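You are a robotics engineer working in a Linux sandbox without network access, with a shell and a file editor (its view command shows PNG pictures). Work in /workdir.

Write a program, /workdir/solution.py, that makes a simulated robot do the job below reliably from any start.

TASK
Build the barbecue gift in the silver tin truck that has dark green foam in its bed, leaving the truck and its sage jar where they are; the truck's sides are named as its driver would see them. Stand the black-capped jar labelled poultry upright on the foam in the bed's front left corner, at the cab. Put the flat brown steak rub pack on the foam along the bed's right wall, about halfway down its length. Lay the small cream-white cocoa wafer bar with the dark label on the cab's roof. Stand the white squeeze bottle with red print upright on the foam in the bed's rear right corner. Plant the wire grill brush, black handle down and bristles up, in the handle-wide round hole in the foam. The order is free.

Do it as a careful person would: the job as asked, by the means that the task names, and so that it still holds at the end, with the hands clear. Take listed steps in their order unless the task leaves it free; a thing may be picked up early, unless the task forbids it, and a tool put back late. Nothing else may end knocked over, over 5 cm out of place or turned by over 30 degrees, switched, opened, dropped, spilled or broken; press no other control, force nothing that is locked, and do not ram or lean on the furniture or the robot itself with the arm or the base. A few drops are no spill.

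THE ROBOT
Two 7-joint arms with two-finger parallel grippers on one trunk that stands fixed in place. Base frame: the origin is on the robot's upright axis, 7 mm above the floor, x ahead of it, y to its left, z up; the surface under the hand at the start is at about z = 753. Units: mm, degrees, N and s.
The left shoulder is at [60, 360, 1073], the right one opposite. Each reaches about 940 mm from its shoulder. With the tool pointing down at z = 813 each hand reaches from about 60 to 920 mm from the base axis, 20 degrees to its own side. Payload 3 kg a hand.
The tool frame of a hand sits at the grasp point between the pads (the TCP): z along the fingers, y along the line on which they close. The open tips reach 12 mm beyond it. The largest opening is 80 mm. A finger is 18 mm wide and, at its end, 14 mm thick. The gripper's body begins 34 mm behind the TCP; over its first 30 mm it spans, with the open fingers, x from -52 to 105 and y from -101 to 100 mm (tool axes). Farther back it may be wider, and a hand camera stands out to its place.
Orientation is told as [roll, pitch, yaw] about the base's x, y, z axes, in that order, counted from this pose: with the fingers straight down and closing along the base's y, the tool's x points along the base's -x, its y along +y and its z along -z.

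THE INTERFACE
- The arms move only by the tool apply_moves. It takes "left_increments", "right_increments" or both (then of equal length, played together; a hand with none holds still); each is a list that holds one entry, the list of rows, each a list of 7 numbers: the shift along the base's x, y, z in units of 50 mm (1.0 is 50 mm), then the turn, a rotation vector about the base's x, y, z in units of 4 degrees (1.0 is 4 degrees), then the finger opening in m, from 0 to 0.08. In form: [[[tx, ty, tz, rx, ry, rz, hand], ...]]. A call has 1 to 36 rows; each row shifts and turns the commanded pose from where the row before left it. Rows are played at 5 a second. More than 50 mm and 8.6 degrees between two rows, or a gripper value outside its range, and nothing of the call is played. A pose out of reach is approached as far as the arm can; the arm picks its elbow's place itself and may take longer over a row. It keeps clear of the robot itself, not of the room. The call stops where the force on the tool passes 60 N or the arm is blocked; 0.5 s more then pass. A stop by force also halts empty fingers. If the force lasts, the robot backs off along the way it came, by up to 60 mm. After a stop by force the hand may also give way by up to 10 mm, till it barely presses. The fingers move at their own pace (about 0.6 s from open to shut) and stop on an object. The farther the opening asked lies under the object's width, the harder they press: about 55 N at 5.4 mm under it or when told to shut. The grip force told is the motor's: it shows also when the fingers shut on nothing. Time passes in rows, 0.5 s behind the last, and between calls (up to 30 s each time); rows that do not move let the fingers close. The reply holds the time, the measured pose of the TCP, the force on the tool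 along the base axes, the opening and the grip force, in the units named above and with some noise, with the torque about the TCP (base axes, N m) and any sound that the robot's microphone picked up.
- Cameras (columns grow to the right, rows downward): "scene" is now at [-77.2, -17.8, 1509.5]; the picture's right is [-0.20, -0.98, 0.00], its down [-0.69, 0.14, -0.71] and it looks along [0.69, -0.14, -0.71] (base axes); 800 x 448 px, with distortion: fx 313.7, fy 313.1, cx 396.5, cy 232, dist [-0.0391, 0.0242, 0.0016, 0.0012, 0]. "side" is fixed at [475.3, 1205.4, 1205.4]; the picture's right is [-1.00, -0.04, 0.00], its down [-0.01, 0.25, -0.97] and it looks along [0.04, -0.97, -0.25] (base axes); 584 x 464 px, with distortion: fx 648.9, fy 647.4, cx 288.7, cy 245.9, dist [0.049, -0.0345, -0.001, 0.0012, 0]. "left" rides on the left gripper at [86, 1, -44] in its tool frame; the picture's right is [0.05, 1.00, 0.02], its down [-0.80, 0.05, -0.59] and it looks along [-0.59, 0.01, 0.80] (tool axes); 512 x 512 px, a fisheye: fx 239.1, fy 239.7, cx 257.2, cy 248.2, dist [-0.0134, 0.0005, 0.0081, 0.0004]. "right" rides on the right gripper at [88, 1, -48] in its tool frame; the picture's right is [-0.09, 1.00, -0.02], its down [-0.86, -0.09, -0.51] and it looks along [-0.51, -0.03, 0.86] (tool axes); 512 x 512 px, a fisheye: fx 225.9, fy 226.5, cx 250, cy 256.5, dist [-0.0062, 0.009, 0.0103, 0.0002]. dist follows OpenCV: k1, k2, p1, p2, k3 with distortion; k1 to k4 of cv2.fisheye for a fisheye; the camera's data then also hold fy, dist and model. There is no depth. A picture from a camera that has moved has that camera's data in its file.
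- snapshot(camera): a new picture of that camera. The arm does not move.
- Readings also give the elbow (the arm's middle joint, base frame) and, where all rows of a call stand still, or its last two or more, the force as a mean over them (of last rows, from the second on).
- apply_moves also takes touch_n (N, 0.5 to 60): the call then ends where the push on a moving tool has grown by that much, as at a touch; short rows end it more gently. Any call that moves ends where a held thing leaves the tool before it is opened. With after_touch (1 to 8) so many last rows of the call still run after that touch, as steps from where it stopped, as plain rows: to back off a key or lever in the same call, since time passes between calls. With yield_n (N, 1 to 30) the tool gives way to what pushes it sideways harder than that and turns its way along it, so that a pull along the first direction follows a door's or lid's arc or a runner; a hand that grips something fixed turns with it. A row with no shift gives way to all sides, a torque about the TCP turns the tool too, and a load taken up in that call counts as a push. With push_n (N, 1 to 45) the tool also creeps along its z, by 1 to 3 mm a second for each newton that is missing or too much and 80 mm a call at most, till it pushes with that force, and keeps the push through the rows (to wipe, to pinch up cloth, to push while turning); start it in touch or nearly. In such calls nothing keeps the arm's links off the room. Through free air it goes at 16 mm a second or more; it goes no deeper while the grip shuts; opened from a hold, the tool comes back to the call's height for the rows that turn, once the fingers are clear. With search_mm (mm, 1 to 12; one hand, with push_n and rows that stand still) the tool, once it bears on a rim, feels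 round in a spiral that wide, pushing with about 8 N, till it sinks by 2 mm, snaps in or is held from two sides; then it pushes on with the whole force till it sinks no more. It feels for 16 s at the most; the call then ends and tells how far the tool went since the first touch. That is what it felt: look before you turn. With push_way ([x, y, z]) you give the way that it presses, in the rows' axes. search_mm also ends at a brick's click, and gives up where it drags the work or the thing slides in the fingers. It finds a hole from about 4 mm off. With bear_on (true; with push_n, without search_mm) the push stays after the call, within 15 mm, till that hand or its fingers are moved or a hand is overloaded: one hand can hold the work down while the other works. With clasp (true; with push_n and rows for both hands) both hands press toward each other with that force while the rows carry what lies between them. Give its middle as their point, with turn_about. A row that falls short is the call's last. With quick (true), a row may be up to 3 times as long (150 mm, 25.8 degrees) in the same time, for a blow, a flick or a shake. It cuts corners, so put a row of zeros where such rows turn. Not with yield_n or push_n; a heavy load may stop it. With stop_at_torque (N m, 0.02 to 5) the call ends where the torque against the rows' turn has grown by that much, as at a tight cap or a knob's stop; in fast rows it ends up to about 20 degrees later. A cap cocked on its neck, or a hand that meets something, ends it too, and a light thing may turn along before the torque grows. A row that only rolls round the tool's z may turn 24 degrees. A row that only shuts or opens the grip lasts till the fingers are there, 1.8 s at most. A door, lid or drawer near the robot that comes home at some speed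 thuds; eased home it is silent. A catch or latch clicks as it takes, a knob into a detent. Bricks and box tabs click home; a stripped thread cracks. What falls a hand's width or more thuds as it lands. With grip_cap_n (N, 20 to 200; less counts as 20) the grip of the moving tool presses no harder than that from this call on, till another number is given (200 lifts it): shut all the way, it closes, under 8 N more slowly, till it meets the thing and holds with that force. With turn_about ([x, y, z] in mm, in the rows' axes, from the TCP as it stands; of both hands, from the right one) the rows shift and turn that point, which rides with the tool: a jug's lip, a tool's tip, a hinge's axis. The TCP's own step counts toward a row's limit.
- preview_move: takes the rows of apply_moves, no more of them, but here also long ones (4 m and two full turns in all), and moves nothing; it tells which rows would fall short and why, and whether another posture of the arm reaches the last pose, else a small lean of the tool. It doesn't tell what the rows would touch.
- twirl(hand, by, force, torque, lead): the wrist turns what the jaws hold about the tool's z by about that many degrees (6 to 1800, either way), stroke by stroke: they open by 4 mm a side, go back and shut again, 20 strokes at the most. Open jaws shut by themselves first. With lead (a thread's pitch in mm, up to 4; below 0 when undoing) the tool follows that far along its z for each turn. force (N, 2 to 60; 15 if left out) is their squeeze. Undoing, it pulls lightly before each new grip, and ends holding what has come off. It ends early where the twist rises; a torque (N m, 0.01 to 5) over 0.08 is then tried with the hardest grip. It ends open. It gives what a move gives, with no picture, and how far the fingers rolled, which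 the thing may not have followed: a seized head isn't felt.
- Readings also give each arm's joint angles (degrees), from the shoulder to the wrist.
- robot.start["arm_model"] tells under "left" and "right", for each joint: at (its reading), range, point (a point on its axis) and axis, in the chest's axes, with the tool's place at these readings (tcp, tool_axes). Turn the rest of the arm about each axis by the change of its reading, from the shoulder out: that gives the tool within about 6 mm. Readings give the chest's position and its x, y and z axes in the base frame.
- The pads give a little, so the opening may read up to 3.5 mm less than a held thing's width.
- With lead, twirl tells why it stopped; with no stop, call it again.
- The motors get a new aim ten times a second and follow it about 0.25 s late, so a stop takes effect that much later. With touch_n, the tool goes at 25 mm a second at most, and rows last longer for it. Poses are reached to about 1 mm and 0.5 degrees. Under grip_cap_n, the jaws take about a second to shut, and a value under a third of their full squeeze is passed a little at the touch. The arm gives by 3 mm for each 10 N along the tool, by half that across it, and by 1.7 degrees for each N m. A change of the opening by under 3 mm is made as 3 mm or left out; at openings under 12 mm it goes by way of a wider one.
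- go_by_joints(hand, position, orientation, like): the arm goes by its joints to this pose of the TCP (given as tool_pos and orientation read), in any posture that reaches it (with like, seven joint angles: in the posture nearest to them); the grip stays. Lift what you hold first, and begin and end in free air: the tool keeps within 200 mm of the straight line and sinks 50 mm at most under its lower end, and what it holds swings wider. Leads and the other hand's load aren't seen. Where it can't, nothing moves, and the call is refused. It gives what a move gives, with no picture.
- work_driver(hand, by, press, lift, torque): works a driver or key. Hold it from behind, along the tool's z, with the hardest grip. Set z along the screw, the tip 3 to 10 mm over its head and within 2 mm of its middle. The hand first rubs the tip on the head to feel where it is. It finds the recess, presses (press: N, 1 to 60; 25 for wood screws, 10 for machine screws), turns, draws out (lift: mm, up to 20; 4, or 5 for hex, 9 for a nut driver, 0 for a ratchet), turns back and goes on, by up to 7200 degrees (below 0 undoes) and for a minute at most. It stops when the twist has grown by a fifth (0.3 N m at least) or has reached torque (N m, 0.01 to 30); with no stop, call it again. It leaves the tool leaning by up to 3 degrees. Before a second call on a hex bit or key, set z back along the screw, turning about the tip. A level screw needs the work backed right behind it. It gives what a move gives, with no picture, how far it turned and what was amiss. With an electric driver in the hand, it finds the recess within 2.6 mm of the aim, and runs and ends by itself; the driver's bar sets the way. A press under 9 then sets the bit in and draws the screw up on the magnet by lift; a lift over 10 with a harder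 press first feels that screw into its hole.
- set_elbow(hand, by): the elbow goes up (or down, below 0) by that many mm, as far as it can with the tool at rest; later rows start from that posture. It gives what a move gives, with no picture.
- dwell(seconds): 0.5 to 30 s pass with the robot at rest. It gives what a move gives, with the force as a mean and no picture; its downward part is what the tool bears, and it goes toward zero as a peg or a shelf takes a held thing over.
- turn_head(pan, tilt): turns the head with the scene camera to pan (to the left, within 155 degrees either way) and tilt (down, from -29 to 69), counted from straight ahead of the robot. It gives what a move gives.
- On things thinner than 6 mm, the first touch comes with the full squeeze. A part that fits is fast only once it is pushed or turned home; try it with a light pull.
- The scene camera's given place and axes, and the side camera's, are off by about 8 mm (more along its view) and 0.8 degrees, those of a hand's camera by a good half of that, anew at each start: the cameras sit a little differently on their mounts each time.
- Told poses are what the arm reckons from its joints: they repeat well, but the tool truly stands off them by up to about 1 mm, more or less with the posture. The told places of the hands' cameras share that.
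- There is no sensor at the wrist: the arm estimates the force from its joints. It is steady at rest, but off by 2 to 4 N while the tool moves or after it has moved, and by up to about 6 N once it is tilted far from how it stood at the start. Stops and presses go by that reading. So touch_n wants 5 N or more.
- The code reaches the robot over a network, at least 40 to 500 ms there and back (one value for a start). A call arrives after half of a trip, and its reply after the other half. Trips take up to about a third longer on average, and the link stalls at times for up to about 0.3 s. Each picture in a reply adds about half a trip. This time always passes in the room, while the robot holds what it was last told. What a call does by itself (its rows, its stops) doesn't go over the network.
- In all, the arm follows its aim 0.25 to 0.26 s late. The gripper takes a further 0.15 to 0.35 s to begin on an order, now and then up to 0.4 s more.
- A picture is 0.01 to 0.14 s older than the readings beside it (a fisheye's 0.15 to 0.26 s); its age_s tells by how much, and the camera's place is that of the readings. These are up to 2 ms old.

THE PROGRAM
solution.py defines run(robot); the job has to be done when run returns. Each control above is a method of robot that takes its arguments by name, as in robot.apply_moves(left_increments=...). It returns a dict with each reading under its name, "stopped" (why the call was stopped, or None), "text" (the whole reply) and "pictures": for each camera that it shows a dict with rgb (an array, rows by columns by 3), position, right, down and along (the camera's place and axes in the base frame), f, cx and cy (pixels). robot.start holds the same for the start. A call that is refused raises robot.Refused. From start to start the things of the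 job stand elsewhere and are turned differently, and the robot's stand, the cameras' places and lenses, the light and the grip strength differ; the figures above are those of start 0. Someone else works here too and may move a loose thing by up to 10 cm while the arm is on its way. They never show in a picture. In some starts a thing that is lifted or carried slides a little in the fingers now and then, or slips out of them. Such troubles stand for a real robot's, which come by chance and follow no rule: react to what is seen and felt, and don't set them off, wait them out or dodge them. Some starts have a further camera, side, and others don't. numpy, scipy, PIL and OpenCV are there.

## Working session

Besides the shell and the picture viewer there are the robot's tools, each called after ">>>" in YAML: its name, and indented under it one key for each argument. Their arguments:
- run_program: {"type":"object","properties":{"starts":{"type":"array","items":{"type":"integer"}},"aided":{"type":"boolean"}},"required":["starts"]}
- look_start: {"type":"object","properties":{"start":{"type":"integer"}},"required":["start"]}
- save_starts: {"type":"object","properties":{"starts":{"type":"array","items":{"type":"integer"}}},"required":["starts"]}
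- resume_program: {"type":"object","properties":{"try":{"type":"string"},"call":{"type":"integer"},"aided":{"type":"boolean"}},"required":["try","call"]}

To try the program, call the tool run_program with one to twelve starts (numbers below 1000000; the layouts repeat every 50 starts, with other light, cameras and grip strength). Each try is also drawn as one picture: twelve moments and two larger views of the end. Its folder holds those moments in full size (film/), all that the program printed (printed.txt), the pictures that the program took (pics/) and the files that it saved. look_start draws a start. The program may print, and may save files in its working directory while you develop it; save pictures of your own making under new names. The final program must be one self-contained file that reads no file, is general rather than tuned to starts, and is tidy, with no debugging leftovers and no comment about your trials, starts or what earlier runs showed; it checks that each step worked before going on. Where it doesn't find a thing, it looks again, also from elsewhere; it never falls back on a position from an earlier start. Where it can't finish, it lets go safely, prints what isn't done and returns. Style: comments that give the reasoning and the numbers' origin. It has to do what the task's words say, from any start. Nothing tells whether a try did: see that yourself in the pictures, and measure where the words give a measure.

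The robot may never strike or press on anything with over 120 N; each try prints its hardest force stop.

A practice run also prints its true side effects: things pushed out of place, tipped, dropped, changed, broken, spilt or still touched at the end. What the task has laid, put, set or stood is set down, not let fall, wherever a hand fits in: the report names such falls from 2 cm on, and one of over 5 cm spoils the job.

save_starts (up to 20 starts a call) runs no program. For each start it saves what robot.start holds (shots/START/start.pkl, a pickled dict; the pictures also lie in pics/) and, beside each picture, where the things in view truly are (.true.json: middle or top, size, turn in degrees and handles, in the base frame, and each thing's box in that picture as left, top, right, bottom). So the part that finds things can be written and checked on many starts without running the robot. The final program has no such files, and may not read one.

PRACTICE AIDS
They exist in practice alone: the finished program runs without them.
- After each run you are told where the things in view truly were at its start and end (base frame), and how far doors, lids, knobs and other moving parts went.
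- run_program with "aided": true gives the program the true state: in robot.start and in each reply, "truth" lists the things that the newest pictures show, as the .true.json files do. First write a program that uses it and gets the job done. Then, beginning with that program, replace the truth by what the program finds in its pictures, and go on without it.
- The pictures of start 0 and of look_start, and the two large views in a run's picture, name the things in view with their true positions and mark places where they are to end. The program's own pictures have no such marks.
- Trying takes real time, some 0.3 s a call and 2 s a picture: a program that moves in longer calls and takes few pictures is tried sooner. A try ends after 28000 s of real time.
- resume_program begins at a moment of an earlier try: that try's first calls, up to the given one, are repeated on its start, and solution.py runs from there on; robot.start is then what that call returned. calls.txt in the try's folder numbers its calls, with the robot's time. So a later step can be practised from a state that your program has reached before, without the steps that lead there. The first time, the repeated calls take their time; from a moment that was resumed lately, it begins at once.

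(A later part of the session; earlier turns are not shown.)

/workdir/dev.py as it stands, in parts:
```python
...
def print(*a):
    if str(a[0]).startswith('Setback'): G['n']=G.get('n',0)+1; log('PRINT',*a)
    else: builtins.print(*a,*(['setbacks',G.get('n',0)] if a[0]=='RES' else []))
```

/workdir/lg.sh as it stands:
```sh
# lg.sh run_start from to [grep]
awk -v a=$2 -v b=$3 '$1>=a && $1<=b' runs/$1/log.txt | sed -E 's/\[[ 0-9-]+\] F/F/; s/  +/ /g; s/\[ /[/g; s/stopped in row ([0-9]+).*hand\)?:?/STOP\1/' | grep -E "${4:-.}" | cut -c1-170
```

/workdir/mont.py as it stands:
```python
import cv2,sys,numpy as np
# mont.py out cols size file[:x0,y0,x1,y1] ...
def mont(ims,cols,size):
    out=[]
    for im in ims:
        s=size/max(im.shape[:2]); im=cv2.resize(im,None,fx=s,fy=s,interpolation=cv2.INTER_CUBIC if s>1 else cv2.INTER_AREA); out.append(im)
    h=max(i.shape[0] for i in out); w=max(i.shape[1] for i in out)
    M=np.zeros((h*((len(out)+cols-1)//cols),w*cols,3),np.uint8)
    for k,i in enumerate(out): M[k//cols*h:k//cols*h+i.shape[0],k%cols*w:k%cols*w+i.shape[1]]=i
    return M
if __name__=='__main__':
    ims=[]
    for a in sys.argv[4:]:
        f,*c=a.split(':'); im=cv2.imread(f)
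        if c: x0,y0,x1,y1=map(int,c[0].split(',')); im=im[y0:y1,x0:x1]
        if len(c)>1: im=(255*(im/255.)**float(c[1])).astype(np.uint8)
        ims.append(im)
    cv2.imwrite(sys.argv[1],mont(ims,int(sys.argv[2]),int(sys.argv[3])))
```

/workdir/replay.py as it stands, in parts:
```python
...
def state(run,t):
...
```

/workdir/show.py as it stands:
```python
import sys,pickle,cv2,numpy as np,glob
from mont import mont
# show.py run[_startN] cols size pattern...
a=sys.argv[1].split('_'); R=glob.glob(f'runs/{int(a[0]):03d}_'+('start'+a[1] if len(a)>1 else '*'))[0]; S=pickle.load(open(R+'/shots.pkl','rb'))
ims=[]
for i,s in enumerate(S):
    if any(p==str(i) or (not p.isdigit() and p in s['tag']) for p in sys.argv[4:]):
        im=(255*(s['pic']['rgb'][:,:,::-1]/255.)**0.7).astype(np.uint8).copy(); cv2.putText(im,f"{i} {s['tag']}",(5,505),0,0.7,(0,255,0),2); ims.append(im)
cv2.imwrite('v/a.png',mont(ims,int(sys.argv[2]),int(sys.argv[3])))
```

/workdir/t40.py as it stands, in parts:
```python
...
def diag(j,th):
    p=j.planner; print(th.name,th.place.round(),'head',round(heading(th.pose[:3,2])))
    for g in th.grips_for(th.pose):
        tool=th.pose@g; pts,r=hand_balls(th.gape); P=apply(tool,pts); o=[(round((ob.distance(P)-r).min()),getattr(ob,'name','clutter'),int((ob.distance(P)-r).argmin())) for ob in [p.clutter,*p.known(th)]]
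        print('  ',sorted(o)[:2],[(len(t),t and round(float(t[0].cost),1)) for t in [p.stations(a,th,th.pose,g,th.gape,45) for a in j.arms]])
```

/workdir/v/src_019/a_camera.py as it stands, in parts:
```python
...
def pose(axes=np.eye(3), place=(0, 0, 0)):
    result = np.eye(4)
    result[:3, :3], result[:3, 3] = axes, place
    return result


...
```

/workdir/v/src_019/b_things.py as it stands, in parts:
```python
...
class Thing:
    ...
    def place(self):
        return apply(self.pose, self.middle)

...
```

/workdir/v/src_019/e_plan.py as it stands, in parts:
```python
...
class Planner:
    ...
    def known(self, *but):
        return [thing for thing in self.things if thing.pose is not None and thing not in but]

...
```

```bash
cd /workdir && cat src/a_camera.py; cat dev.py | head -120; ls runs/019_start11 runs/019_start11/film
```

```text
import collections
import copy
import functools
import itertools

import cv2
import numpy as np
from scipy import ndimage, optimize
from scipy.spatial.transform import Rotation

UP = np.array([0.0, 0.0, 1.0])
TOOL_DOWN = np.diag([-1.0, 1.0, -1.0])      # the tool's axes at orientation [0, 0, 0]


# ----------------------------------------------------------------------------------------------
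# Poses (4 x 4 matrices) and solids; mm and degrees throughout
# ----------------------------------------------------------------------------------------------

def turn(axis, angle):
    return Rotation.from_euler(axis, angle, degrees=True).as_matrix()


def pose(axes=np.eye(3), place=(0, 0, 0)):
    result = np.eye(4)
    result[:3, :3], result[:3, 3] = axes, place
    return result


def nudge(six):
    """The pose made of a shift and a rotation vector."""
    return pose(Rotation.from_rotvec(six[3:], degrees=True).as_matrix(), six[:3])


def shifted(frame, by):
    return pose(frame[:3, :3], frame[:3, 3] + by)


def at_height(frame, z):
    return shifted(frame, (z - frame[2, 3]) * UP)


def turned(frame, about, yaw):
    return pose(turn("z", yaw), about) @ shifted(frame, -about)


def apply(frame, points):
    return np.asarray(points, float) @ frame[:3, :3].T + frame[:3, 3]


def inverse(frame):
    return pose(frame[:3, :3].T, -frame[:3, :3].T @ frame[:3, 3])


def unit(vectors):
    return vectors / (np.linalg.norm(vectors, axis=-1, keepdims=True) + 1e-12)


def heading(vector):
    return np.degrees(np.arctan2(vector[1], vector[0]))


def angle_between(a, b):
    return np.degrees(np.arccos(np.clip(unit(a) @ unit(b), -1, 1)))


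def apart(a, b):
    """The distance and the angle between two poses."""
    angle = Rotation.from_matrix(a[:3, :3].T @ b[:3, :3]).magnitude()
    return np.linalg.norm(a[:3, 3] - b[:3, 3]), np.degrees(angle)


def lattice(xs, ys, zs):
    return np.array(list(itertools.product(xs, ys, zs)), float)


def circle(radius, z, count):
    angles = np.linspace(0, 2 * np.pi, count, endpoint=False)
    return np.c_[radius * np.cos(angles), radius * np.sin(angles), np.full(count, z)]


def loop(points):
    """The segments of a closed line."""
    return np.stack([points, np.roll(points, -1, 0)], 1)


def leaning(towards, tilt):
    """Tool axes with the fingers tilted from straight down towards a heading.

    The camera is put on the upper side, where it is clear of the work and looks down on it.
    """
    return turn("z", towards) @ turn("y", -tilt) @ turn("z", 180) @ TOOL_DOWN


class Box:
    def __init__(self, xs, ys, zs):
        self.low, self.high = np.array([xs, ys, zs], float).T
        self.corners = lattice(xs, ys, zs)

    def distance(self, points):
        over = np.maximum(self.low - points, points - self.high)
        return np.linalg.norm(np.maximum(over, 0), axis=-1) + np.minimum(over.max(-1), 0)

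    def span(self, eye, rays):
        """Where rays enter and leave it, in multiples of their length; a miss leaves before it enters."""
        a, b = (self.low - eye) / (rays + 1e-12), (self.high - eye) / (rays + 1e-12)
        return np.minimum(a, b).max(-1), np.maximum(a, b).min(-1)

    def skin(self, pitch=14):
        points = lattice(*[np.linspace(a, b, int((b - a) / pitch) + 2) for a, b in zip(self.low, self.high)])
        return points[self.distance(points) > -0.1]


class Cylinder:
    def __init__(self, radius, zs, at=(0, 0)):
        self.radius, self.zs, self.at = radius, zs, np.array(at, float)
        self.corners = np.vstack([self.ring(z, 48) for z in zs])

    def ring(self, z, count):
        return circle(self.radius, z, count) + [*self.at, 0]

    def distance(self, points):
        out = np.linalg.norm(points[..., :2] - self.at, axis=-1) - self.radius
        over = np.maximum(self.zs[0] - points[..., 2], points[..., 2] - self.zs[1])
        return np.hypot(np.maximum(out, 0), np.maximum(over, 0)) + np.minimum(np.maximum(out, over), 0)

    def span(self, eye, rays):
        offset, flat = eye[:2] - self.at, (rays[..., :2] ** 2).sum(-1) + 1e-12
        middle = -(rays[..., :2] @ offset) / flat
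        square = middle ** 2 - (offset @ offset - self.radius ** 2) / flat
        half = np.sign(square) * np.sqrt(np.abs(square))
        a, b = ((z - eye[2]) / (rays[..., 2] + 1e-12) for z in self.zs)
        return np.maximum(middle - half, np.minimum(a, b)), np.minimum(middle + half, np.maximum(a, b))

    def skin(self, pitch=14):
        heights = np.linspace(*self.zs, int(np.ptp(self.zs) / pitch) + 2)
        return np.vstack([self.ring(z, int(6.3 * self.radius / pitch) + 3) for z in heights])


class Barrel(Cylinder):
    """A cylinder whose outline follows a bulging profile of radii and heights."""

    def __init__(self, *profile):
        super().__init__(max(profile)[0], (profile[0][1], profile[-1][1]))
        self.corners = np.vstack([circle(radius, z, 48) for radius, z in profile])


def hidden(solids, eye, points):
    """Which points have over 2 mm of a solid between them and the eye."""
    rays = points - eye
    result = np.zeros(points.shape[:-1], bool)
    for solid in solids:
        near, far = solid.span(eye, rays)
        result |= (np.minimum(far, 1) - np.maximum(near, 0)) * np.linalg.norm(rays, axis=-1) > 2
    return result


# ----------------------------------------------------------------------------------------------
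# Cameras
# ----------------------------------------------------------------------------------------------

def sample(image, pixels, how=cv2.INTER_LINEAR):
    """The image's values at a two-dimensional array of pixels; zero outside."""
    return cv2.remap(image, pixels.astype(np.float32), None, how)


class View:
    """A picture of a hand's fisheye camera, with the tool's pose when it was taken."""

    def __init__(self, picture, tool, opening, mount):
        self.rgb, self.tool, self.opening, self.mount = picture["rgb"], tool, opening, mount
        axes = Rotation.from_matrix(np.array([picture[k] for k in ("right", "down", "along")]).T)
        self.told = pose(axes.as_matrix(), picture["position"])
        self.focal = np.array([picture["f"], picture["fy"]])
        self.centre = np.array([picture["cx"], picture["cy"]])
        self.angles = np.linspace(0, 1.5, 400)
        self.radii = self.angles * np.polyval([*picture["dist"][::-1], 1], self.angles ** 2)

    @property
    def camera(self):
        return self.told @ self.mount.error

    @property
    def eye(self):
        return self.camera[:3, 3]

    def project(self, points):
        local = apply(inverse(self.camera), points)
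        off_axis = np.hypot(local[..., 0], local[..., 1]) + 1e-9
        radius = np.interp(np.arctan2(off_axis, local[..., 2]), self.angles, self.radii)
        return local[..., :2] * (radius / off_axis)[..., None] * self.focal + self.centre

    def local_rays(self, pixels):
        flat = (np.asarray(pixels, float) - self.centre) / self.focal
        angle = np.interp(np.linalg.norm(flat, axis=-1), self.radii, self.angles)[..., None]
        return np.concatenate([unit(flat) * np.sin(angle), np.cos(angle)], -1)

    def open_sight(self):
        """1 where a pixel shows the room; 0 outside the lens's circle and on the hand itself."""
        height, width = self.rgb.shape[:2]
        pixels = np.stack(np.meshgrid(np.arange(0.5, width, 2), np.arange(0.5, height, 2)), -1)
        camera = inverse(self.tool) @ self.camera
        hand = [Box((-20, 20), (-110, 110), (-110, -33))]
        for side in (-1, 1):
            for ys, zs in (((-1.5, 15.5), (-11, 13)), ((6, 22), (-17, -7)), ((8, 28), (-36, -15))):
                hand.append(Box((-11, 11), sorted(side * (self.opening / 2 + y) for y in ys), zs))
        own = hidden(hand, camera[:3, 3], apply(camera, 300 * self.local_rays(pixels)))
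        radius = np.linalg.norm(pixels - self.centre, axis=-1)
        rim = np.percentile(radius[cv2.blur(self.rgb, (5, 5))[::2, ::2, 1] > 40], 99.7)
        return cv2.resize((~own & (radius < rim - 6)).astype(np.float32), (width, height))

    def white(self):
        """The table's colour: it fills most of the brighter part of every picture."""
        pixels = cv2.blur(self.rgb, (3, 3))[self.open_sight > 0.5][::7].astype(np.float32)
        light = pixels[pixels.sum(1) >= np.percentile(pixels.sum(1), 45)]
        unclipped = light[light.max(1) < 248]
        return np.median(unclipped if len(unclipped) > 300 else light, 0)

    def shades(self):
        """The picture for finding edges. The root evens out the contrast of dark and light ones."""
        return np.sqrt(cv2.GaussianBlur(self.rgb / self.white, (0, 0), 0.7) + 0.03)

    def kinds(self):
        """Masks of the kinds of surface that tell the things apart.

        Brightness counts against the table nearby and hue as log ratios against its white, so that
        neither the light nor a camera's cast matters. The table's hue stays within about 0.15.
        """
        colour = cv2.GaussianBlur(self.rgb / self.white, (0, 0), 1.0)
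        grey = colour.mean(2)
        nearby = cv2.morphologyEx(cv2.blur(grey, (7, 7)), cv2.MORPH_CLOSE, np.ones((81, 81)))
        light = grey / np.clip(cv2.blur(nearby, (31, 31)), 0.7, None)
        red, green, blue = np.moveaxis(np.log(colour + 0.05), 2, 0)
        warm, yellow = red - green, green - blue
        tint = np.hypot(warm, yellow)
        grain = cv2.blur(np.abs(grey - cv2.GaussianBlur(grey, (0, 0), 2.5)), (7, 7))
        masks = {
            "table": (light > 0.62) & (tint < 0.2),
            "dark": (light < 0.48) & (tint < 0.3),
            "tin": (light < 0.8) & (tint < 0.2),
            "teal": (light < 0.66) & (warm < -0.17) & (np.abs(yellow) < 0.22),
            # By degrees, since the pack's gloss pales its brown when it is seen at a slant.
            "brown": np.clip((warm + yellow - 0.05) / 0.12, 0, 1) * (
                (light < 0.85) & (tint < 0.55) & (np.minimum(warm, yellow) > 0.3 * np.maximum(warm, yellow))),
            "black": np.clip((0.36 - light) / 0.12, 0, 1) * (tint < 0.3),     # darker than any shadow
            "ochre": np.clip((yellow - np.abs(warm) - 0.06) / 0.12, 0, 1),
            # The bottle's white is some 0.06 bluer than the table's; shadows are yellower.
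            "bluish": np.clip((-yellow - 0.015) / 0.03, 0, 1) * (light > np.where(tint < 0.2, 0.3, 0.7)),
            "wiry": (grain > 0.025) & (tint < 0.2),
            "gaudy": tint > 0.3,
        }
        return {name: mask * self.open_sight for name, mask in masks.items()}

    def edge_ways(self):
        """For each of 8 directions, where a sharp edge across it lies within 2 pixels."""
        grey = cv2.GaussianBlur(self.shades.mean(2), (0, 0), 1.0)
        dx, dy = cv2.Sobel(grey, -1, 1, 0) / 8, cv2.Sobel(grey, -1, 0, 1) / 8
        slope, way = np.hypot(dx, dy), np.arctan2(dy, dx)
        sharp = (slope > 0.005) & (slope > 1.25 * cv2.blur(slope, (9, 9)))      # shadows are soft
        return np.array([cv2.dilate((sharp & (np.abs(np.cos(way - k * np.pi / 8)) > 0.96)).astype(np.uint8),
                                    np.ones((3, 3))) for k in range(8)])

    def features(self):
        grey = (255 * (cv2.cvtColor(self.rgb, cv2.COLOR_RGB2GRAY) / 255) ** 0.7).astype(np.uint8)
        keys, descriptors = cv2.SIFT_create(contrastThreshold=0.015).detectAndCompute(grey, None)
        # OpenCV's SIFT doubles the picture first, which shifts its points by a quarter pixel.
        return self.local_rays(np.array([key.pt for key in keys]) - 0.25), descriptors


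class Mount:
    """How a hand's camera truly sits, as a correction to its told pose."""
    error = np.eye(4)


def calibrate(views):
    """Finds the mounts' errors: those under which the rays to one spot from two pictures meet."""
    pairs = []
    for (i, a), (j, b) in itertools.combinations(enumerate(views), 2):
        if np.linalg.norm(a.eye - b.eye) > 30:
            pairs += [(i, j, a.features[0][best.queryIdx], b.features[0][best.trainIdx])
                      for best, second in cv2.BFMatcher().knnMatch(a.features[1], b.features[1], k=2)
                      if best.distance < 0.8 * second.distance]
    first, second, ray_a, ray_b = (np.array(column) for column in zip(*pairs))
    told = np.array([view.told for view in views])
    mounts = list(dict.fromkeys(view.mount for view in views))
    owner = [mounts.index(view.mount) for view in views]

    def misses(unknowns):
        sixes = unknowns.reshape(-1, 6)
        cameras = told @ np.array([nudge(six) for six in sixes[owner] + sixes[len(mounts):]])
        a = np.einsum("nij,nj->ni", cameras[first, :3, :3], ray_a)
        b = np.einsum("nij,nj->ni", cameras[second, :3, :3], ray_b)
        base = cameras[second, :3, 3] - cameras[first, :3, 3]
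        normal = np.cross(a, b)
        size = (normal ** 2).sum(1) + 1e-12
        far = np.array([(np.cross(base, ray) * normal).sum(1) / size for ray in (b, a)])
        slant = np.hypot(*[np.linalg.norm(np.cross(base, ray), axis=1) for ray in (a, b)])
        return (base * normal).sum(1) / slant * views[0].focal[0], far.min(0) > 110

    # A mount is off by some 5 mm (more along its view) and half a degree, a told pose by a tenth of that.
    spread = np.r_[np.tile([5, 5, 9, 0.5, 0.5, 0.5], len(mounts)),
                   np.tile([0.4, 0.4, 0.4, 0.05, 0.05, 0.05], len(views))]
    unknowns = np.zeros(len(spread))
    for gate in (12, 4, 2, 1.2):        # pixels
        miss, beyond_hand = misses(unknowns)
        keep = beyond_hand & (np.abs(miss) < gate)
        unknowns = optimize.least_squares(
            lambda x: np.r_[np.arctan(misses(x)[0][keep] * 2 / gate) * gate / 2, 0.5 * x / spread],
            unknowns, x_scale=spread, max_nfev=6).x
    for mount, six in zip(mounts, unknowns.reshape(-1, 6)):
        mount.error = nudge(six)
# ---- development harness (never part of the final file)
import pickle,sys,time,traceback
np.set_printoptions(linewidth=220,suppress=True)
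SH=[]; G={'truth':{}}
def log(*a):
    with open('log.txt','a') as f: builtins.print('%6.1f'%G['job'].left.readings['t'],*a,file=f)
TN={'cocoa wafer bar':'cocoa candy bar'}
def truth_of(thing):
    for t in G.get('last') or []:
        if t['name']==TN.get(thing.name,thing.name): return t
def inhand(arm):
    t=arm.held and truth_of(arm.held)
    return 'inhand %s tilt %s'%(apply(inverse(arm.tool),t['centre']).round(1),t['tilt']) if t else ''
def err(thing):
    try:
        P=true_poses(list(G['truth'].values()))[thing.name]
        return 'err %s yaw %.1f'%((thing.place-apply(P,thing.middle)).round(1),(heading(thing.pose[:3,1])-heading(P[:3,1])+90)%180-90)
    except Exception as e: return 'at %s'%(None if thing.pose is None else thing.place.round())
def wrap(cls,name):
    def deco(f):
        old=getattr(cls,name); setattr(cls,name,lambda *a,**k:f(old,*a,**k))
    return deco
def note(reply):
    G['last']=reply.get('truth')
    for t in G['last'] or []:
        n=t['name']; o=G['truth'].get(n)
        if o and 'centre' in t and n in('poultry jar','steak rub pack','cocoa candy bar','squeeze bottle','grill brush','tin gift truck','garlic jar','paprika jar'):
            d=np.subtract(t['centre'],o['centre'])
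            if np.abs(d).max()>1.5 and not any(a.held and TN.get(a.held.name,a.held.name)==n for a in G['job'].arms): log('   TRUE MOVE',n,d,'tilt',t['tilt'])
        G['truth'][n]=t
@wrap(Arm,'call')
def _(old,arm,control,**k):
    try: return old(arm,control,**k)
    finally:
        r=arm.readings; note(r)
        if control!='dwell': log('   .',arm.side[0],[f.name for f in traceback.extract_stack() if f.name not in('_','<lambda>','play')][-1],arm.tool[:3,3].round(1),arm.posture.round().astype(int),'F',arm.reading('wrist_force'),'o',arm.opening,arm.reading('grasp_force'),(r['stopped'] or '')[:30],inhand(arm))
@wrap(Arm,'view')
def _(old,arm,reply):
    v=old(arm,reply)
    if 'job' in G: note(reply)
    tag=[f.name for f in traceback.extract_stack() if f.name not in('_','<lambda>','look','look_at','<listcomp>')][-1]+' '+G.get('thing','')
    SH.append(dict(pic=reply['pictures'][arm.side],cam=arm.side,tag=tag,tool=arm.tool,open=arm.opening,truth=reply.get('truth'),hold=arm.hold if arm.held else None,held=arm.held and arm.held.name,error=arm.mount.error,
      poses=[(type(t).__name__,t.pose,t.placed) for t in G['job'].planner.things] if 'job' in G else None))
    if 'job' in G: log('  look',len(SH)-1,tag)
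    return v
@wrap(Survey,'sightings')
def _(old,s,thing,*a,**k):
    keep=thing.least_merit; thing.least_merit=keep*0.6; r=old(s,thing,*a,**k); thing.least_merit=keep
    log('  sightings',thing.name,len(s.views),[(round(float(m),2),apply(w,thing.middle).round().tolist()) for m,w in r]); return [e for e in r if e[0]>keep]
@wrap(Job,'follow')
def _(old,job,thing,view):
    r=old(job,thing,view); log(' follow',thing.name,r,err(thing)); return r
@wrap(Job,'inspect')
def _(old,job):
    old(job); log(' INSPECT',err(job.truck),[int(t.confirmed) for t in job.gifts if t.placed])
_fit=fit
def fit(thing,*a,**k):
    r=_fit(thing,*a,**k)
    if sys._getframe(1).f_code.co_name in('inspect','truck_in'): log('  FIT',thing.name,len(a[1]),'%.2f'%r[1],np.round(apart(r[0],a[0]),1))
    return r
_rp=reads_poultry
def reads_poultry(*a):
    r=_rp(*a); log(' LABEL %.2f'%r,a[0].place.round()); return r
@wrap(Job,'survey')
def _(old,job):
    old(job)
    for t in job.planner.things: log('SURVEY',t.name,err(t))
@wrap(Job,'plan')
def _(old,job,thing):
    t0=time.time(); r=old(job,thing); log('  PLAN',r.arm.side,r.thing.name,'to',r.give.where[:3,3].round(),'%.1f: %.1f %.1f tilt %d az %d'%(r.cost,r.take.cost,r.give.cost,round(angle_between(r.give.tool[:3,2],-UP)),round(heading(r.give.tool[:3,2])-heading(job.truck.pose[:3,0]))),'%.1fs'%(time.time()-t0)); return r
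@wrap(Job,'go')
def _(old,job,arm,tool,*a,**k):
    r=old(job,arm,tool,*a,**k)
    if not r: log('  NOWAY',arm.side,tool[:3,3].round(),len(job.planner.postures_at(arm,tool)),job.planner.hand_gap(tool[None],arm.opening,arm.held).round())
    return r
@wrap(Job,'advance')
def _(old,job,thing):
    G['thing']=thing.name; log('DELIVER',thing.name)
    try: return old(job,thing)
    except Setback as e: log('SETBACK',e); raise
_fih=fit_in_hand
def fit_in_hand(thing,hold,view):
    r=_fih(thing,hold,view); d=inverse(hold)@r[1]; t=truth_of(thing)
    log(' HOLD',thing.name,'e %.2f foot'%r[0],d[:3,3].round(1),'rot',Rotation.from_matrix(d[:3,:3]).as_rotvec(degrees=True).round(1),'tilt %.1f true'%angle_between((view.tool@r[1])[:3,2],UP),t and t['tilt']); return r
def result(job):
    P=true_poses(list(G['truth'].values()))
    if 'truck' in P: print('RES',' '.join('%s %s/%s'%(t.name.split()[-1],(inverse(P['truck'])@P[t.name]-t.goal)[:3,3].round().astype(int).tolist(),G['truth'][TN.get(t.name,t.name)]['tilt']) for t in job.gifts if t.name in P))
def main(job): job.run()
def run(robot):
    G['job']=job=Job(robot); note(robot.start)
    try: main(job); result(job)
    except Exception: log(traceback.format_exc()); print(traceback.format_exc()[-200:])
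    finally: pickle.dump(SH,open('shots.pkl','wb'))
import builtins
def print(*a):
    if str(a[0]).startswith('Setback'): G['n']=G.get('n',0)+1; log('PRINT',*a)
    else: builtins.print(*a,*(['setbacks',G.get('n',0)] if a[0]=='RES' else []))
runs/019_start11:
calls.txt
film
film.png
log.txt
pics
printed.txt
shots.pkl
solution.py

runs/019_start11/film:
00_0s.png
01_23s.png
02_65s.png
03_88s.png
04_147s.png
05_185s.png
06_246s.png
07_317s.png
08_407s.png
09_517s.png
10_651s.png
11_781s.png
```

```bash
cd /workdir && cat replay.py t40.py; sh lg.sh 019_start11 361 412 'sight|SETB|look|PLAN|NOWAY'; cat runs/019_start11/printed.txt | head -30
```

```text
# rebuild a job's state at a time of a run
from fake import *
import re
def state(run,t):
    V,M=loadj(run); k=int(run.split('start')[1])%50; rob=Fake(k); j=Job(rob); shot=None
    for l in open(f'runs/{run}/log.txt'):
        m=re.match(r' *([\d.]+) ',l)
        if not m: continue
        if float(m.group(1))>t: break
        m=re.search(r'\. ([lr]) \w+ \[.*?\] \[(.*?)\] F.* o ([\d.]+)',l)
        if m:
            h={'l':'left','r':'right'}[m.group(1)]; rob.put(h,np.array(m.group(2).split(),float)); rob.r[h+'_opening']=float(m.group(3))
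        m=re.search(r'look (\d+) ',l)
        if m: shot=int(m.group(1))
    j.left.readings.update(rob.r); ps=V[shot].extra['poses']
    for th,(n,p,pl) in zip(j.planner.things,ps): th.pose,th.placed=p,pl
    j.planner.things+=[Jar(p) for n,p,pl in ps[6:]]; j.planner.table=j.truck.pose[2,3]
    first=[globals()[n](p) for n,p,pl in V[12].extra['poses'] if p is not None]
    j.planner.clutter=Clutter(Survey(V[:12],j.planner.table),first); j.V=V; j.views=V[:12]; j.shot=shot
    return j
from replay import *
def diag(j,th):
    p=j.planner; print(th.name,th.place.round(),'head',round(heading(th.pose[:3,2])))
    for g in th.grips_for(th.pose):
        tool=th.pose@g; pts,r=hand_balls(th.gape); P=apply(tool,pts); o=[(round((ob.distance(P)-r).min()),getattr(ob,'name','clutter'),int((ob.distance(P)-r).argmin())) for ob in [p.clutter,*p.known(th)]]
        print('  ',sorted(o)[:2],[(len(t),t and round(float(t[0].cost),1)) for t in [p.stations(a,th,th.pose,g,th.gape,45) for a in j.arms]])
 361.0 look 28 pick_up steak rub pack
 361.0 SETBACK the steak rub pack isn't where it was
 371.9 NOWAY left [861. 73. 1030.] 0 [103.]
 376.8 look 29 search_near steak rub pack
 376.8 NOWAY left [714. -183. 1030.] 0 [154.]
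 387.1 look 30 search_near steak rub pack
 394.9 look 31 search_near steak rub pack
 394.9 sightings steak rub pack 3 [(0.97, [866.0, 2.0, 771.0]), (0.32, [867.0, 4.0, 813.0]), (0.28, [822.0, -2.0, 813.0]), (0.25, [881.0, 4.0, 778.0]), (0.23, [864.0, 3.0
 409.2 SETBACK no grip reaches it
 409.2 SETBACK no grip reaches it
 409.2 SETBACK no grip reaches it
 409.2 SETBACK no grip reaches it
 409.2 PLAN left poultry jar to [838. 233. 808.] 1.7: 0.0 0.7 tilt 20 az 0 2.1s
Not done: the steak rub pack is not in the truck.
RES bar [3, 1, 0]/0 pack [-162, -25, -90]/90 jar [1, 0, 0]/0 bottle [-1, -3, 0]/2 brush [1, 0, 0]/0 setbacks 9
```

View /workdir/runs/019_start11/film.png

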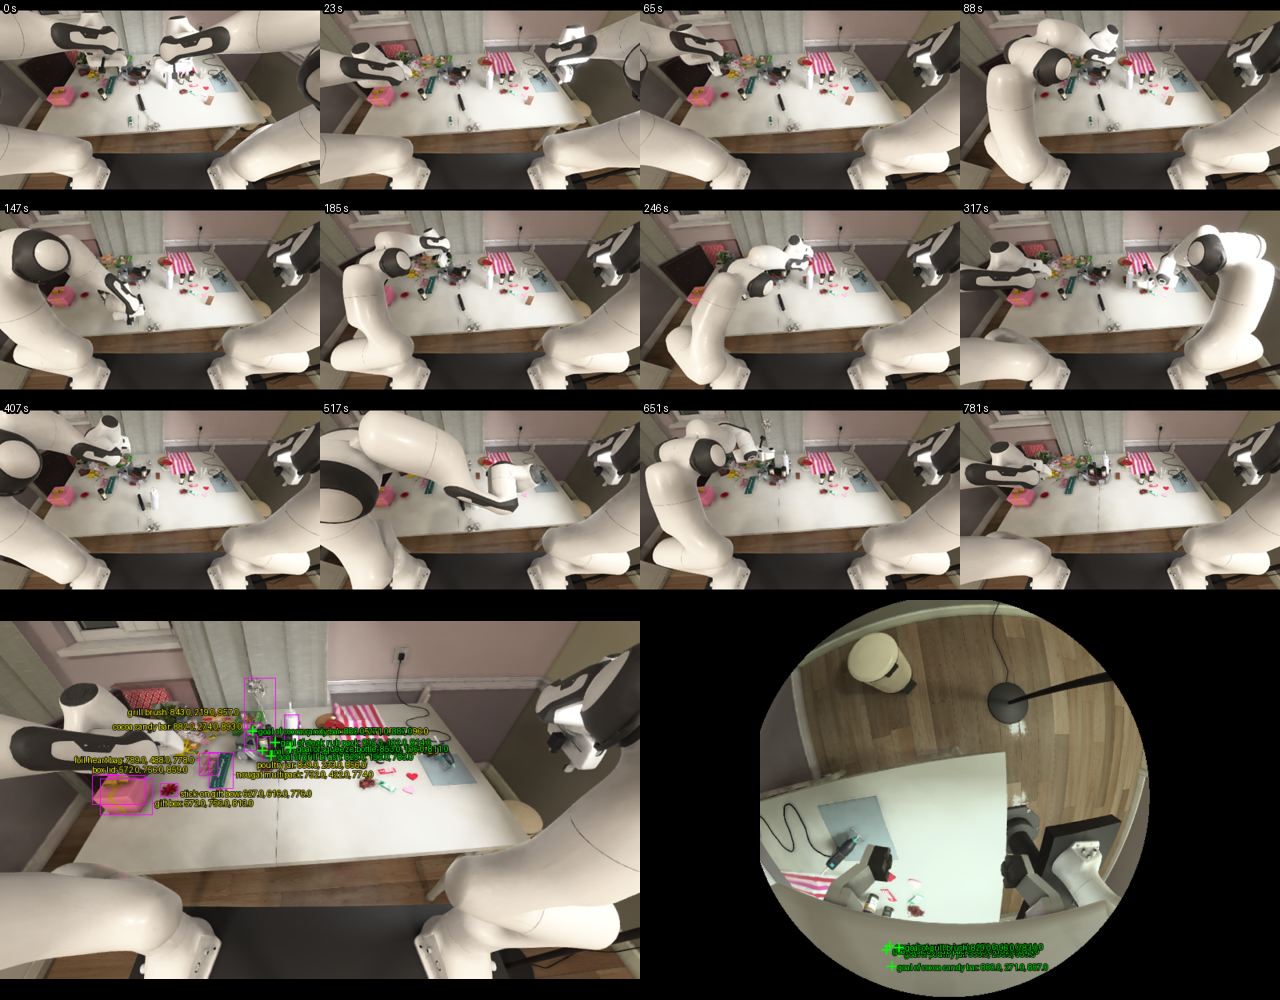

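```bash
cd /workdir && cat > t51.py <<'E'
from t40 import *
import time
j=state('019_start11',420)
th=j.gifts[1]
print(th.pose.round(2), j.truck.pose.round(2))
diag(j,th)
for t in j.planner.known(): print(t.name,t.place.round())
E
python3 t51.py; python3 show.py 19_11 3 420 29 30 31
```

```text
[[ -0.     0.06  -1.   858.01]
 [ -0.    -1.    -0.06 -65.02]
 [ -1.     0.     0.   770.96]
 [  0.     0.     0.     1.  ]] [[  0.31  -0.95   0.   827.8 ]
 [  0.95   0.31   0.   196.43]
 [  0.     0.     1.   764.96]
 [  0.     0.     0.     1.  ]]
steak rub pack [810. -68. 771.] head -177
   [(36, 'poultry jar', 136), (43, 'truck', 45)] [(0, []), (0, [])]
   [(26, 'poultry jar', 90), (45, 'truck', 106)] [(0, []), (11, 1.0)]
   [(36, 'truck', 75), (49, 'poultry jar', 106)] [(0, []), (0, [])]
   [(17, 'poultry jar', 90), (50, 'truck', 106)] [(0, []), (10, 0.2)]
   [(18, 'poultry jar', 31), (37, 'clutter', 166)] [(0, []), (0, [])]
   [(18, 'poultry jar', 16), (44, 'clutter', 166)] [(0, []), (0, [])]
   [(17, 'poultry jar', 16), (55, 'clutter', 166)] [(0, []), (0, [])]
   [(18, 'poultry jar', 31), (30, 'clutter', 209)] [(0, []), (0, [])]
   [(18, 'poultry jar', 76), (64, 'truck', 45)] [(0, []), (0, [])]
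   [(18, 'poultry jar', 181), (62, 'truck', 45)] [(0, []), (12, 1.1)]
   [(18, 'poultry jar', 106), (59, 'truck', 45)] [(0, []), (13, 0.3)]
   [(17, 'poultry jar', 136), (55, 'truck', 45)] [(0, []), (13, 0.1)]
truck [853. 188. 813.]
cocoa wafer bar [882. 272. 892.]
steak rub pack [810. -68. 771.]
poultry jar [588. 439. 815.]
squeeze bottle [492.  22. 845.]
grill brush [535. 131. 778.]
poultry jar [ 797. -292.  815.]
poultry jar [ 762. -210.  815.]
```

View /workdir/v/a.png

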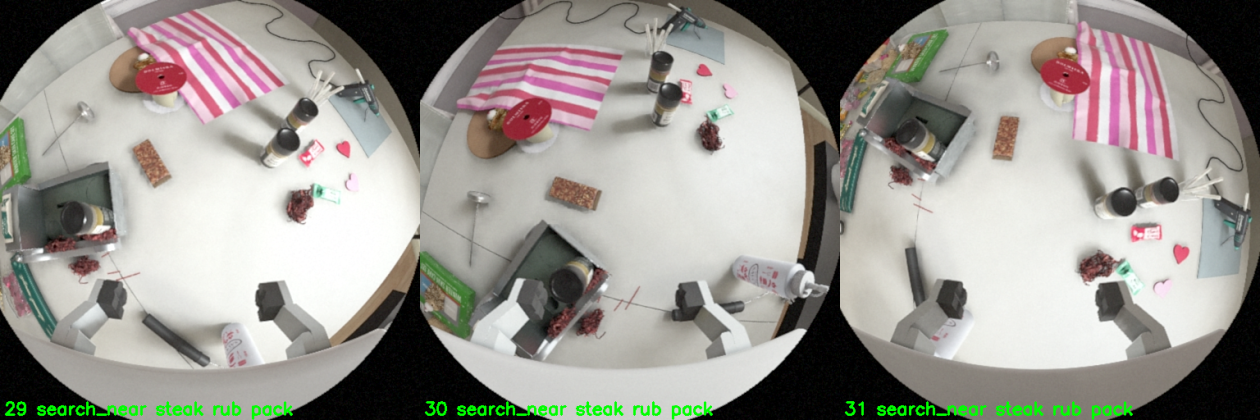

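```bash
cd /workdir && sed -i "s/,420)/,440)/" t51.py && python3 t51.py
```

```text
[[ -0.     0.05  -1.   914.05]
 [ -0.    -1.    -0.05   4.05]
 [ -1.     0.     0.   770.96]
 [  0.     0.     0.     1.  ]] [[  0.31  -0.95   0.   827.8 ]
 [  0.95   0.31   0.   196.43]
 [  0.     0.     1.   764.96]
 [  0.     0.     0.     1.  ]]
steak rub pack [866.   2. 771.] head -177
   [(-3, 'truck', 11), (73, 'clutter', 31)] [(0, []), (0, [])]
   [(-3, 'truck', 108), (75, 'clutter', 120)] [(0, []), (0, [])]
   [(-6, 'truck', 11), (70, 'clutter', 31)] [(0, []), (0, [])]
   [(-4, 'truck', 31), (79, 'clutter', 120)] [(0, []), (0, [])]
   [(-12, 'truck', 30), (51, 'squeeze bottle', 213)] [(0, []), (0, [])]
   [(-12, 'truck', 30), (65, 'squeeze bottle', 213)] [(0, []), (0, [])]
   [(-13, 'truck', 30), (85, 'poultry jar', 183)] [(0, []), (0, [])]
   [(-12, 'truck', 45), (37, 'squeeze bottle', 213)] [(0, []), (0, [])]
   [(-11, 'truck', 120), (84, 'poultry jar', 166)] [(0, []), (0, [])]
   [(-7, 'truck', 120), (85, 'poultry jar', 166)] [(0, []), (0, [])]
   [(-3, 'truck', 135), (88, 'clutter', 31)] [(0, []), (0, [])]
   [(-3, 'truck', 180), (83, 'clutter', 31)] [(0, []), (0, [])]
truck [853. 188. 813.]
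cocoa wafer bar [882. 272. 892.]
steak rub pack [866.   2. 771.]
poultry jar [589. 433. 815.]
squeeze bottle [492.  22. 845.]
grill brush [535. 131. 778.]
poultry jar [ 797. -292.  815.]
poultry jar [ 762. -210.  815.]
```

```bash
cd /workdir && cat slips.py; python3 slips.py | tail -40; cat mc.py | head -80
```

```text
import glob,re,sys,pickle
for f in sorted(glob.glob('runs/0%s*/log.txt'%sys.argv[1])):
    L=open(f).read().split('\n'); out=[]; lifts=0; t0=0; S=None
    for i,l in enumerate(L):
        if re.search(r'fingers .* o [\d.]+ [1-9]\d\.',l): lifts+=1; t0=float(l[:6]); z0=l
        if 'SETBACK' in l and 'slipped' in l and not any('DROP' in x for x in L[i-3:i]):
            name=l.split('the ')[1].split(' slipped')[0]; S=S or pickle.load(open(f[:-7]+'shots.pkl','rb'))
            n=next((int(re.search(r'look (\d+)',x).group(1)) for x in L[i:] if ' look ' in x),None)
            t=n and [t for t in S[n]['truth'] or [] if t['name'].split()[-1]==name.split()[-1] and t['name'][0]==name[0]]
            out.append('%s %.0fs tilt %s'%(name.split()[-1],float(l[:6])-t0,t and t[0]['tilt']))
    print(f[5:-8],lifts,out)
# Monte-Carlo of fallen things on real clutter maps. mc.py part seed count kinds
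from replay import *
import copy,os,io,contextlib
if not os.path.exists('v/lay.pkl'):
    L={}
    for r,V,T in pickle.load(open('v/surv.pkl','rb')):
        k=int(r.split('start')[1])%50
        if k in L: continue
        P=true_poses(list(T.values())); th=[c(P[c.name]) for c in(Truck,Bar,Pack,Jar,Bottle,Brush)]; S=Survey(V,P['truck'][2,3])
        th+=[Jar(w) for m,w in S.sightings(Jar(),th,[pose()],7)]; c=Clutter(S,th); c.gaps=c.gaps.astype(np.float32); L[k]=([t.pose for t in th],c)
    pickle.dump(L,open('v/lay.pkl','wb'))
L=pickle.load(open('v/lay.pkl','rb'))
def case(seed,kinds):
    rng=np.random.default_rng(seed); k=list(L)[seed%len(L)]; n=int(rng.choice(kinds)); j=J(Fake(k)); p=j.planner; poses,c=L[k]; p.clutter=copy.copy(c); j.out=[]; j.is_jar_chosen=True
    for t,w in zip(p.things,poses): t.pose=w
    p.things+=[Jar(w) for w in poses[6:]]; p.table=poses[0][2,3]
    for t in j.gifts[:n]: t.pose=j.truck.pose@t.goal; t.placed=True
    t=j.gifts[n]; src=t.place; moved=rng.random()<0.25
    for _ in range(999):
        rest=t.rests[0 if moved or len(t.rests)==1 else 2 if n==1 and rng.random()<.2 else 1]; rest=shifted(rest,apply(rest,t.middle)*[-1,-1,0])
        spot=src+(0 if moved else rng.random()**2*.8)*(j.truck.place-src)+rng.normal(size=3)*50; spot[2]=p.table
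        w=pose(turn('z',heading(poses[5][:3,2])+rng.normal()*35 if n==4 else rng.random()*360),spot)@rest; pts=apply(w,t.skin())
        if p.gaps(pts,t).min()>1 and spot[0]>250 and pts[:,0].min()>150: break
    t.pose=w; return j,t,k
if __name__=='__main__':
  for seed in (list(eval(sys.argv[2])) if ',' in sys.argv[2] else range(int(sys.argv[2]),int(sys.argv[2])+int(sys.argv[3])))[int(sys.argv[1])::2]:
    j,t,k=case(seed,[int(c) for c in sys.argv[4]]); t0=time.time(); d='%d L%d %s %s h%d z%d'%(seed,k,t.name.split()[-1],t.place[:2].round(),heading(t.pose[:3,2]),round(t.pose[2,2]+2*abs(t.pose[2,1]))); f=io.StringIO()
    with contextlib.redirect_stdout(f):
        for _ in range(6):
            if not t.placed and f.getvalue().count('Setback')<2: j.attempt(j.advance,t)
    print('OK ' if t.placed else 'BAD',d,*[o for o in j.out if o[0]!='h'],f.getvalue()[9:27].strip(),'%.0fs'%(time.time()-t0),flush=True)Traceback (most recent call last):
  File "/workdir/slips.py", line 2, in <module>
    for f in sorted(glob.glob('runs/0%s*/log.txt'%sys.argv[1])):
                                                  ~~~~~~~~^^^
IndexError: list index out of range
```

```bash
cd /workdir && python3 slips.py 1 | tail -50; cat fake.py
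```

```text
010_start0 5 []
010_start1 2 ['fingers 7s tilt []']
010_start2 4 ['fingers 6s tilt []']
010_start3 5 []
013_start0 4 []
013_start1 1 []
013_start2 1 []
013_start5 1 []
013_start53 6 ['fingers 5s tilt []']
013_start54 2 []
014_start0 5 []
014_start1 6 ['bar 4s tilt 0', 'brush 2s tilt 91']
014_start18 6 []
014_start2 10 ['brush 4s tilt 91']
014_start5 6 ['brush 4s tilt 91']
014_start54 6 []
015_start3 13 []
015_start6 14 ['bar 2s tilt 0', 'bar 21s tilt 0', 'pack 9s tilt 90', 'brush 6s tilt 91']
015_start7 18 ['pack 3s tilt 90', 'pack 4s tilt 90', 'brush 2s tilt 91']
015_start9 8 ['pack 2s tilt 0']
016_start3 0 []
016_start6 0 []
016_start7 0 []
016_start9 0 []
017_start3 11 []
017_start6 14 ['jar 2s tilt 0', 'jar 2s tilt 0']
017_start7 12 ['pack 5s tilt 90']
017_start9 13 ['brush 5s tilt 91']
018_start10 6 ['brush 2s tilt 91']
018_start11 5 []
018_start12 5 []
018_start13 6 ['brush 4s tilt 91']
018_start14 5 []
018_start15 5 []
019_start11 7 ['pack 10s tilt 90']
019_start16 6 []
019_start17 6 ['bar 3s tilt 0']
019_start19 5 []
019_start61 5 []
019_start8 5 []
# offline kinematic stand-in: true poses, no pictures. usage: fake.py first last
from data import *
import json,f_job
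class Fake:
    class Refused(Exception): pass
    def __init__(s,k):
        s.start=pickle.load(open(f'shots/{k}/start.pkl','rb')); s.r=dict(s.start); s.ch={h:Chain(s.start,h) for h in('left','right')}; s.n=0; s.w=0
    def put(s,h,q):
        T=s.ch[h].forward(q[None])[0][0]; s.n+=1
        if getattr(s,'arm',0) and s.arm.held: s.top=max(s.top,apply(T@s.arm.hold,s.arm.held.skin())[:,2].min()-s.tb)
        s.r.update({h+'_joint angles':q,h+'_tool_pos':T[:3,3],h+'_orientation':Rotation.from_matrix(T[:3,:3]@TOOL_DOWN).as_euler('xyz',degrees=True),'stopped':None}); return s.r
    def go_by_joints(s,hand,position,orientation,like): return s.put(hand,np.array(like))
    def dwell(s,seconds): return s.r
    def snapshot(s,camera): return s.start
    def apply_moves(s,**k):
        h='left' if 'left_increments' in k else 'right'; q=np.array(s.r[h+'_joint angles'],float); T=s.ch[h].forward(q[None])[0][0]
        for row in k[h+'_increments'][0]:
            T=pose(Rotation.from_rotvec(np.array(row[3:6])*4,degrees=True).as_matrix()@T[:3,:3],T[:3,3]+np.array(row[:3])*50)
        s.r[h+'_opening']=row[6]*1000 or s.w; s.r[h+'_grasp_force']=20*(row[6]==0)
        return s.put(h,s.ch[h].solve(T,q[None],margin=0)[0][0])
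def truth(k):
    T={}
    for f in glob.glob(f'shots/{k}/**/*.true.json',recursive=True):
        j=json.load(open(f)); T.update({t['name']:t for t in (j if isinstance(j,list) else j['things'])})
    return T
class NoC:
    def __init__(s,z): s.ground=lattice(np.arange(330,720,8),np.arange(-300,400,8),[z]); s.elbow_room=np.full(len(s.ground),99)
    def distance(s,p): return p[...,2]-600
    def room_at(s,p): return p[...,0]-200
f_job.fit_in_hand=lambda t,h,v:(1,h)
class J(Job):
    def survey(s):
        s.look_round(); T=s.T; P=true_poses(list(T.values())); s.truck.pose=P['truck']; s.out=[len(s.look_into_truck(3))]
        for t in s.planner.things: t.pose=P[t.name]
        s.planner.things+=[Jar(pose(place=np.array(T[n]['centre'])-[0,0,47])) for n in('garlic jar','paprika jar') if n in T]
        s.planner.table=P['truck'][2,3]; s.planner.clutter=NoC(s.planner.table); s.is_jar_chosen=True; s.tweak()
    def tweak(s): pass
    def follow(s,t,*a,**k): s.robot.w=t.width; return True
    def inspect(s,*a,**k):
        s.out.append('v%d'%len(s.look_into_truck(2))); s.truck.touched=False
        for t in s.gifts: t.confirmed=True
    def look_past_load(s,arm,*a,**k): pass
    def bring_to_truck(s,*a): r=Job.bring_to_truck(s,*a); s.out.append('h%d'%s.robot.top if r else 'NOLOOKOUT'); return r
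    def pick_up(s,arm,*a): Job.pick_up(s,arm,*a); s.robot.top=0; s.robot.arm=arm; s.robot.tb=s.planner.table
    def lower(s,arm,tool,*a,**k): arm.slide(tool); return True
    def search(s,t): pass
    def plan(s,t):
        r=Job.plan(s,t); s.out.append('%s:%s%s %.1f/%.1f'%(r.thing.name.split()[-1],r.arm.side[0],'' if s.planner.in_truck(r.give.where) else '*',r.take.cost,r.give.cost)); return r
if __name__=='__main__':
    for k in range(int(sys.argv[1]),int(sys.argv[2])+1):
        t0=time.time(); j=J(Fake(k)); j.T=truth(k)
        try: j.run()
        except (Setback,RuntimeError) as e: print('FAIL',e)
        print(k,*j.out,j.robot.n,'%.0fs'%(time.time()-t0),flush=True)
```

```bash
cd /workdir && sh lg.sh 019_start11 476 560 'sight|SETB|look|PLAN|NOWAY|follow'; echo; sh lg.sh 019_start11 630 700 | cut -c1-150
```

```text
 476.2 look 36 look_into_truck poultry jar
 476.2 PLAN left squeeze bottle to [853. 106. 810.] 0.6: 0.0 0.1 tilt 78 az -150 1.1s
 486.8 look 37 pick_up squeeze bottle
 486.8 SETBACK the squeeze bottle isn't where it was
 490.5 look 38 search_near squeeze bottle
 496.0 look 39 search_near squeeze bottle
 504.1 look 40 search_near squeeze bottle
 504.1 sightings squeeze bottle 3 [(0.67, [490.0, 25.0, 845.0])]
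 504.1 PLAN left squeeze bottle to [853. 106. 810.] 0.6: 0.0 0.1 tilt 78 az -150 1.1s
 525.7 look 41 pick_up squeeze bottle
 525.7 SETBACK the squeeze bottle isn't where it was
 529.3 look 42 search_near squeeze bottle
 534.6 look 43 search_near squeeze bottle
 542.5 look 44 search_near squeeze bottle
 542.5 sightings squeeze bottle 3 [(0.66, [490.0, 25.0, 845.0])]
 542.5 PLAN left squeeze bottle to [853. 106. 810.] 0.6: 0.0 0.1 tilt 78 az -150 1.1s

 631.0 . l feel [471.6 109.3 782.6] F [2.3 0. 0.6] o 62.5 0.1 
 632.8 . l fingers [471.6 109.2 782.6] F [1.9 0.1 2.7] o 24.8 53.0 
 634.4 . l slide [471.2 109. 826.7] F [1.8 2. -1.1] o 24.8 53.0 inhand [28.2 -26.5 -1.5] tilt 90
 636.3 . l swing [527.7 130.7 866.2] F [2.2 0.9 -1.5] o 24.8 52.9 inhand [28.3 -26.7 -1.2] tilt 75
 637.9 . l swing [584.8 150.8 916. ] F [0.9 3.1 -2.2] o 24.8 53.0 inhand [27.6 -26.3 -0.9] tilt 53
 639.6 . l swing [641.3 172. 954.1] F [0. 3.7 -3.2] o 24.8 53.6 inhand [28. -26.7 -1.1] tilt 27
 641.6 . l swing [697.6 191.9 963.7] F [1.7 4.6 -5. ] o 24.8 53.4 inhand [27.7 -26. -0.4] tilt 0
 642.8 look 52 look_past_load grill brush
 642.8 FIT truck 1 0.83 [0.6 0.3]
 642.8 HOLD grill brush e 0.76 foot [-3.5 -0.2 -0. ] rot [0. 0.7 -0. ] tilt 0.4 true 0
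 645.4 . l swing [729.2 193.2 986.4] F [0.4 4.8 -4.6] o 24.8 52.9 inhand [27.3 -25.9 0.1] tilt 3
 646.4 . l swing [761.4 195.3 1009.1] F [-1. 4.6 -5.7] o 24.8 52.7 inhand [27.7 -26.5 0.6] tilt 3
 647.5 . l swing [793.6 197.3 1032.9] F [0.1 6.3 -5.2] o 24.8 53.1 inhand [27.7 -26.5 0.5] tilt 3
 648.5 . l swing [825.9 198.8 1054.9] F [-0.8 5.1 -5.8] o 24.8 52.9 inhand [27.5 -26.7 -0. ] tilt 4
 649.7 look 53 look_past_load grill brush
 651.1 look 54 hold_has_changed grill brush
 655.2 . l feel [826.4 198.7 978.6] F [0.2 5.8 -1.9] o 24.8 53.0 inhand [27.7 -26.4 -0.3] tilt 3
 656.1 . l slide [826.4 198.8 978.3] F [0.3 5.7 -2. ] o 24.8 53.1 inhand [28.1 -26.3 -0.2] tilt 3
 660.2 . l feel [825.9 198.9 960.4] F [1.6 3.4 -4.3] o 24.8 52.7 STOP17 [28. -26.7 0.1] tilt 3
 662.0 . l feel [826. 199. 960.4] F [0.8 4. -3.8] o 24.8 52.8 STOP6 [28. -26.5 0.1] tilt 3
 662.8 . l slide [826. 199. 965.7] F [0.6 5. -4.2] o 24.8 53.1 inhand [27.7 -26.5 0.2] tilt 3
 664.0 look 55 hold_has_changed grill brush
 666.5 . l slide [825.7 198.9 1055.3] F [1.6 4.6 -5.3] o 24.8 52.8 inhand [28.2 -26.7 -0.1] tilt 4
 668.8 . l swing [736.5 175.7 1018. ] F [1.8 3.7 -3.1] o 24.8 53.0 inhand [27.9 -26.4 0.1] tilt 34
 670.4 . l swing [647. 153.4 950.8] F [2.8 3.4 -2.3] o 24.8 53.1 inhand [27.2 -26.4 -0.1] tilt 61
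 671.9 . l swing [558.2 131. 879.7] F [-0.2 1.5 -0.2] o 24.8 52.5 inhand [27.6 -26.6 -0.4] tilt 82
 673.6 . l swing [469.3 108.2 826. ] F [2. 2.2 -2.4] o 24.8 53.1 inhand [27.7 -26.9 0.1] tilt 94
 674.7 look 56 hold_has_changed grill brush
 676.9 . l feel [469.1 108.4 797.1] F [-1.1 2.4 1. ] o 24.8 52.9 inhand [26.9 -26.4 -0.6] tilt 93
 677.7 . l slide [468.9 108.4 797.1] F [-1.3 1.6 0.5] o 24.8 53.2 inhand [27.7 -26.1 -0.4] tilt 93
 680.3 . l feel [468.5 108.9 786.7] F [2.2 1.1 -2.2] o 24.8 52.9 STOP10 [27.5 -26.7 -0.7] tilt 92
 682.1 . l feel [468.2 108.6 782.2] F [1.4 0.2 -1.7] o 24.8 52.6 STOP6 [27. -26.5 -1.1] tilt 91
 683.6 . l fingers [468.2 108.6 782.2] F [2.3 -0.1 -0.7] o 39.8 0.1 
 685.4 . l slide [459.1 105.8 841. ] F [1.8 0.9 -2.2] o 39.8 0.1 
 685.4 SETBACK it didn't come to stand
 685.4 PRINT Setback: it didn't come to stand
 687.3 . l swing [651.3 189.2 912.9] F [-0.2 -0.4 -3.6] o 39.8 0.0 
 689.0 . l swing [794.9 281.9 1030. ] F [-0.9 3.7 -5.5] o 39.8 0.1 
 690.1 look 57 look_into_truck grill brush
 693.1 . l swing [778.8 284.1 1015. ] F [2.9 2.9 -2.1] o 39.8 0.0 
 695.7 . l swing [768.6 253.9 1022.6] F [1.6 3.7 -2.6] o 39.8 0.1 
 698.2 . l swing [742.2 185.5 1030.3] F [1.9 0.3 -2.9] o 39.8 0.0 
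 699.4 look 58 look_into_truck grill brush
 699.4 FIT truck 2 0.83 [0.1 0. ]
 699.4 INSPECT err [-0.3 0.3 -1. ] yaw -0.3 [1, 1, 1]
 699.4 DELIVER grill brush
 699.4 PLAN left grill brush to [828. 197. 782.] 1.5: 0.3 0.1 tilt 80 az -120 1.0s
```

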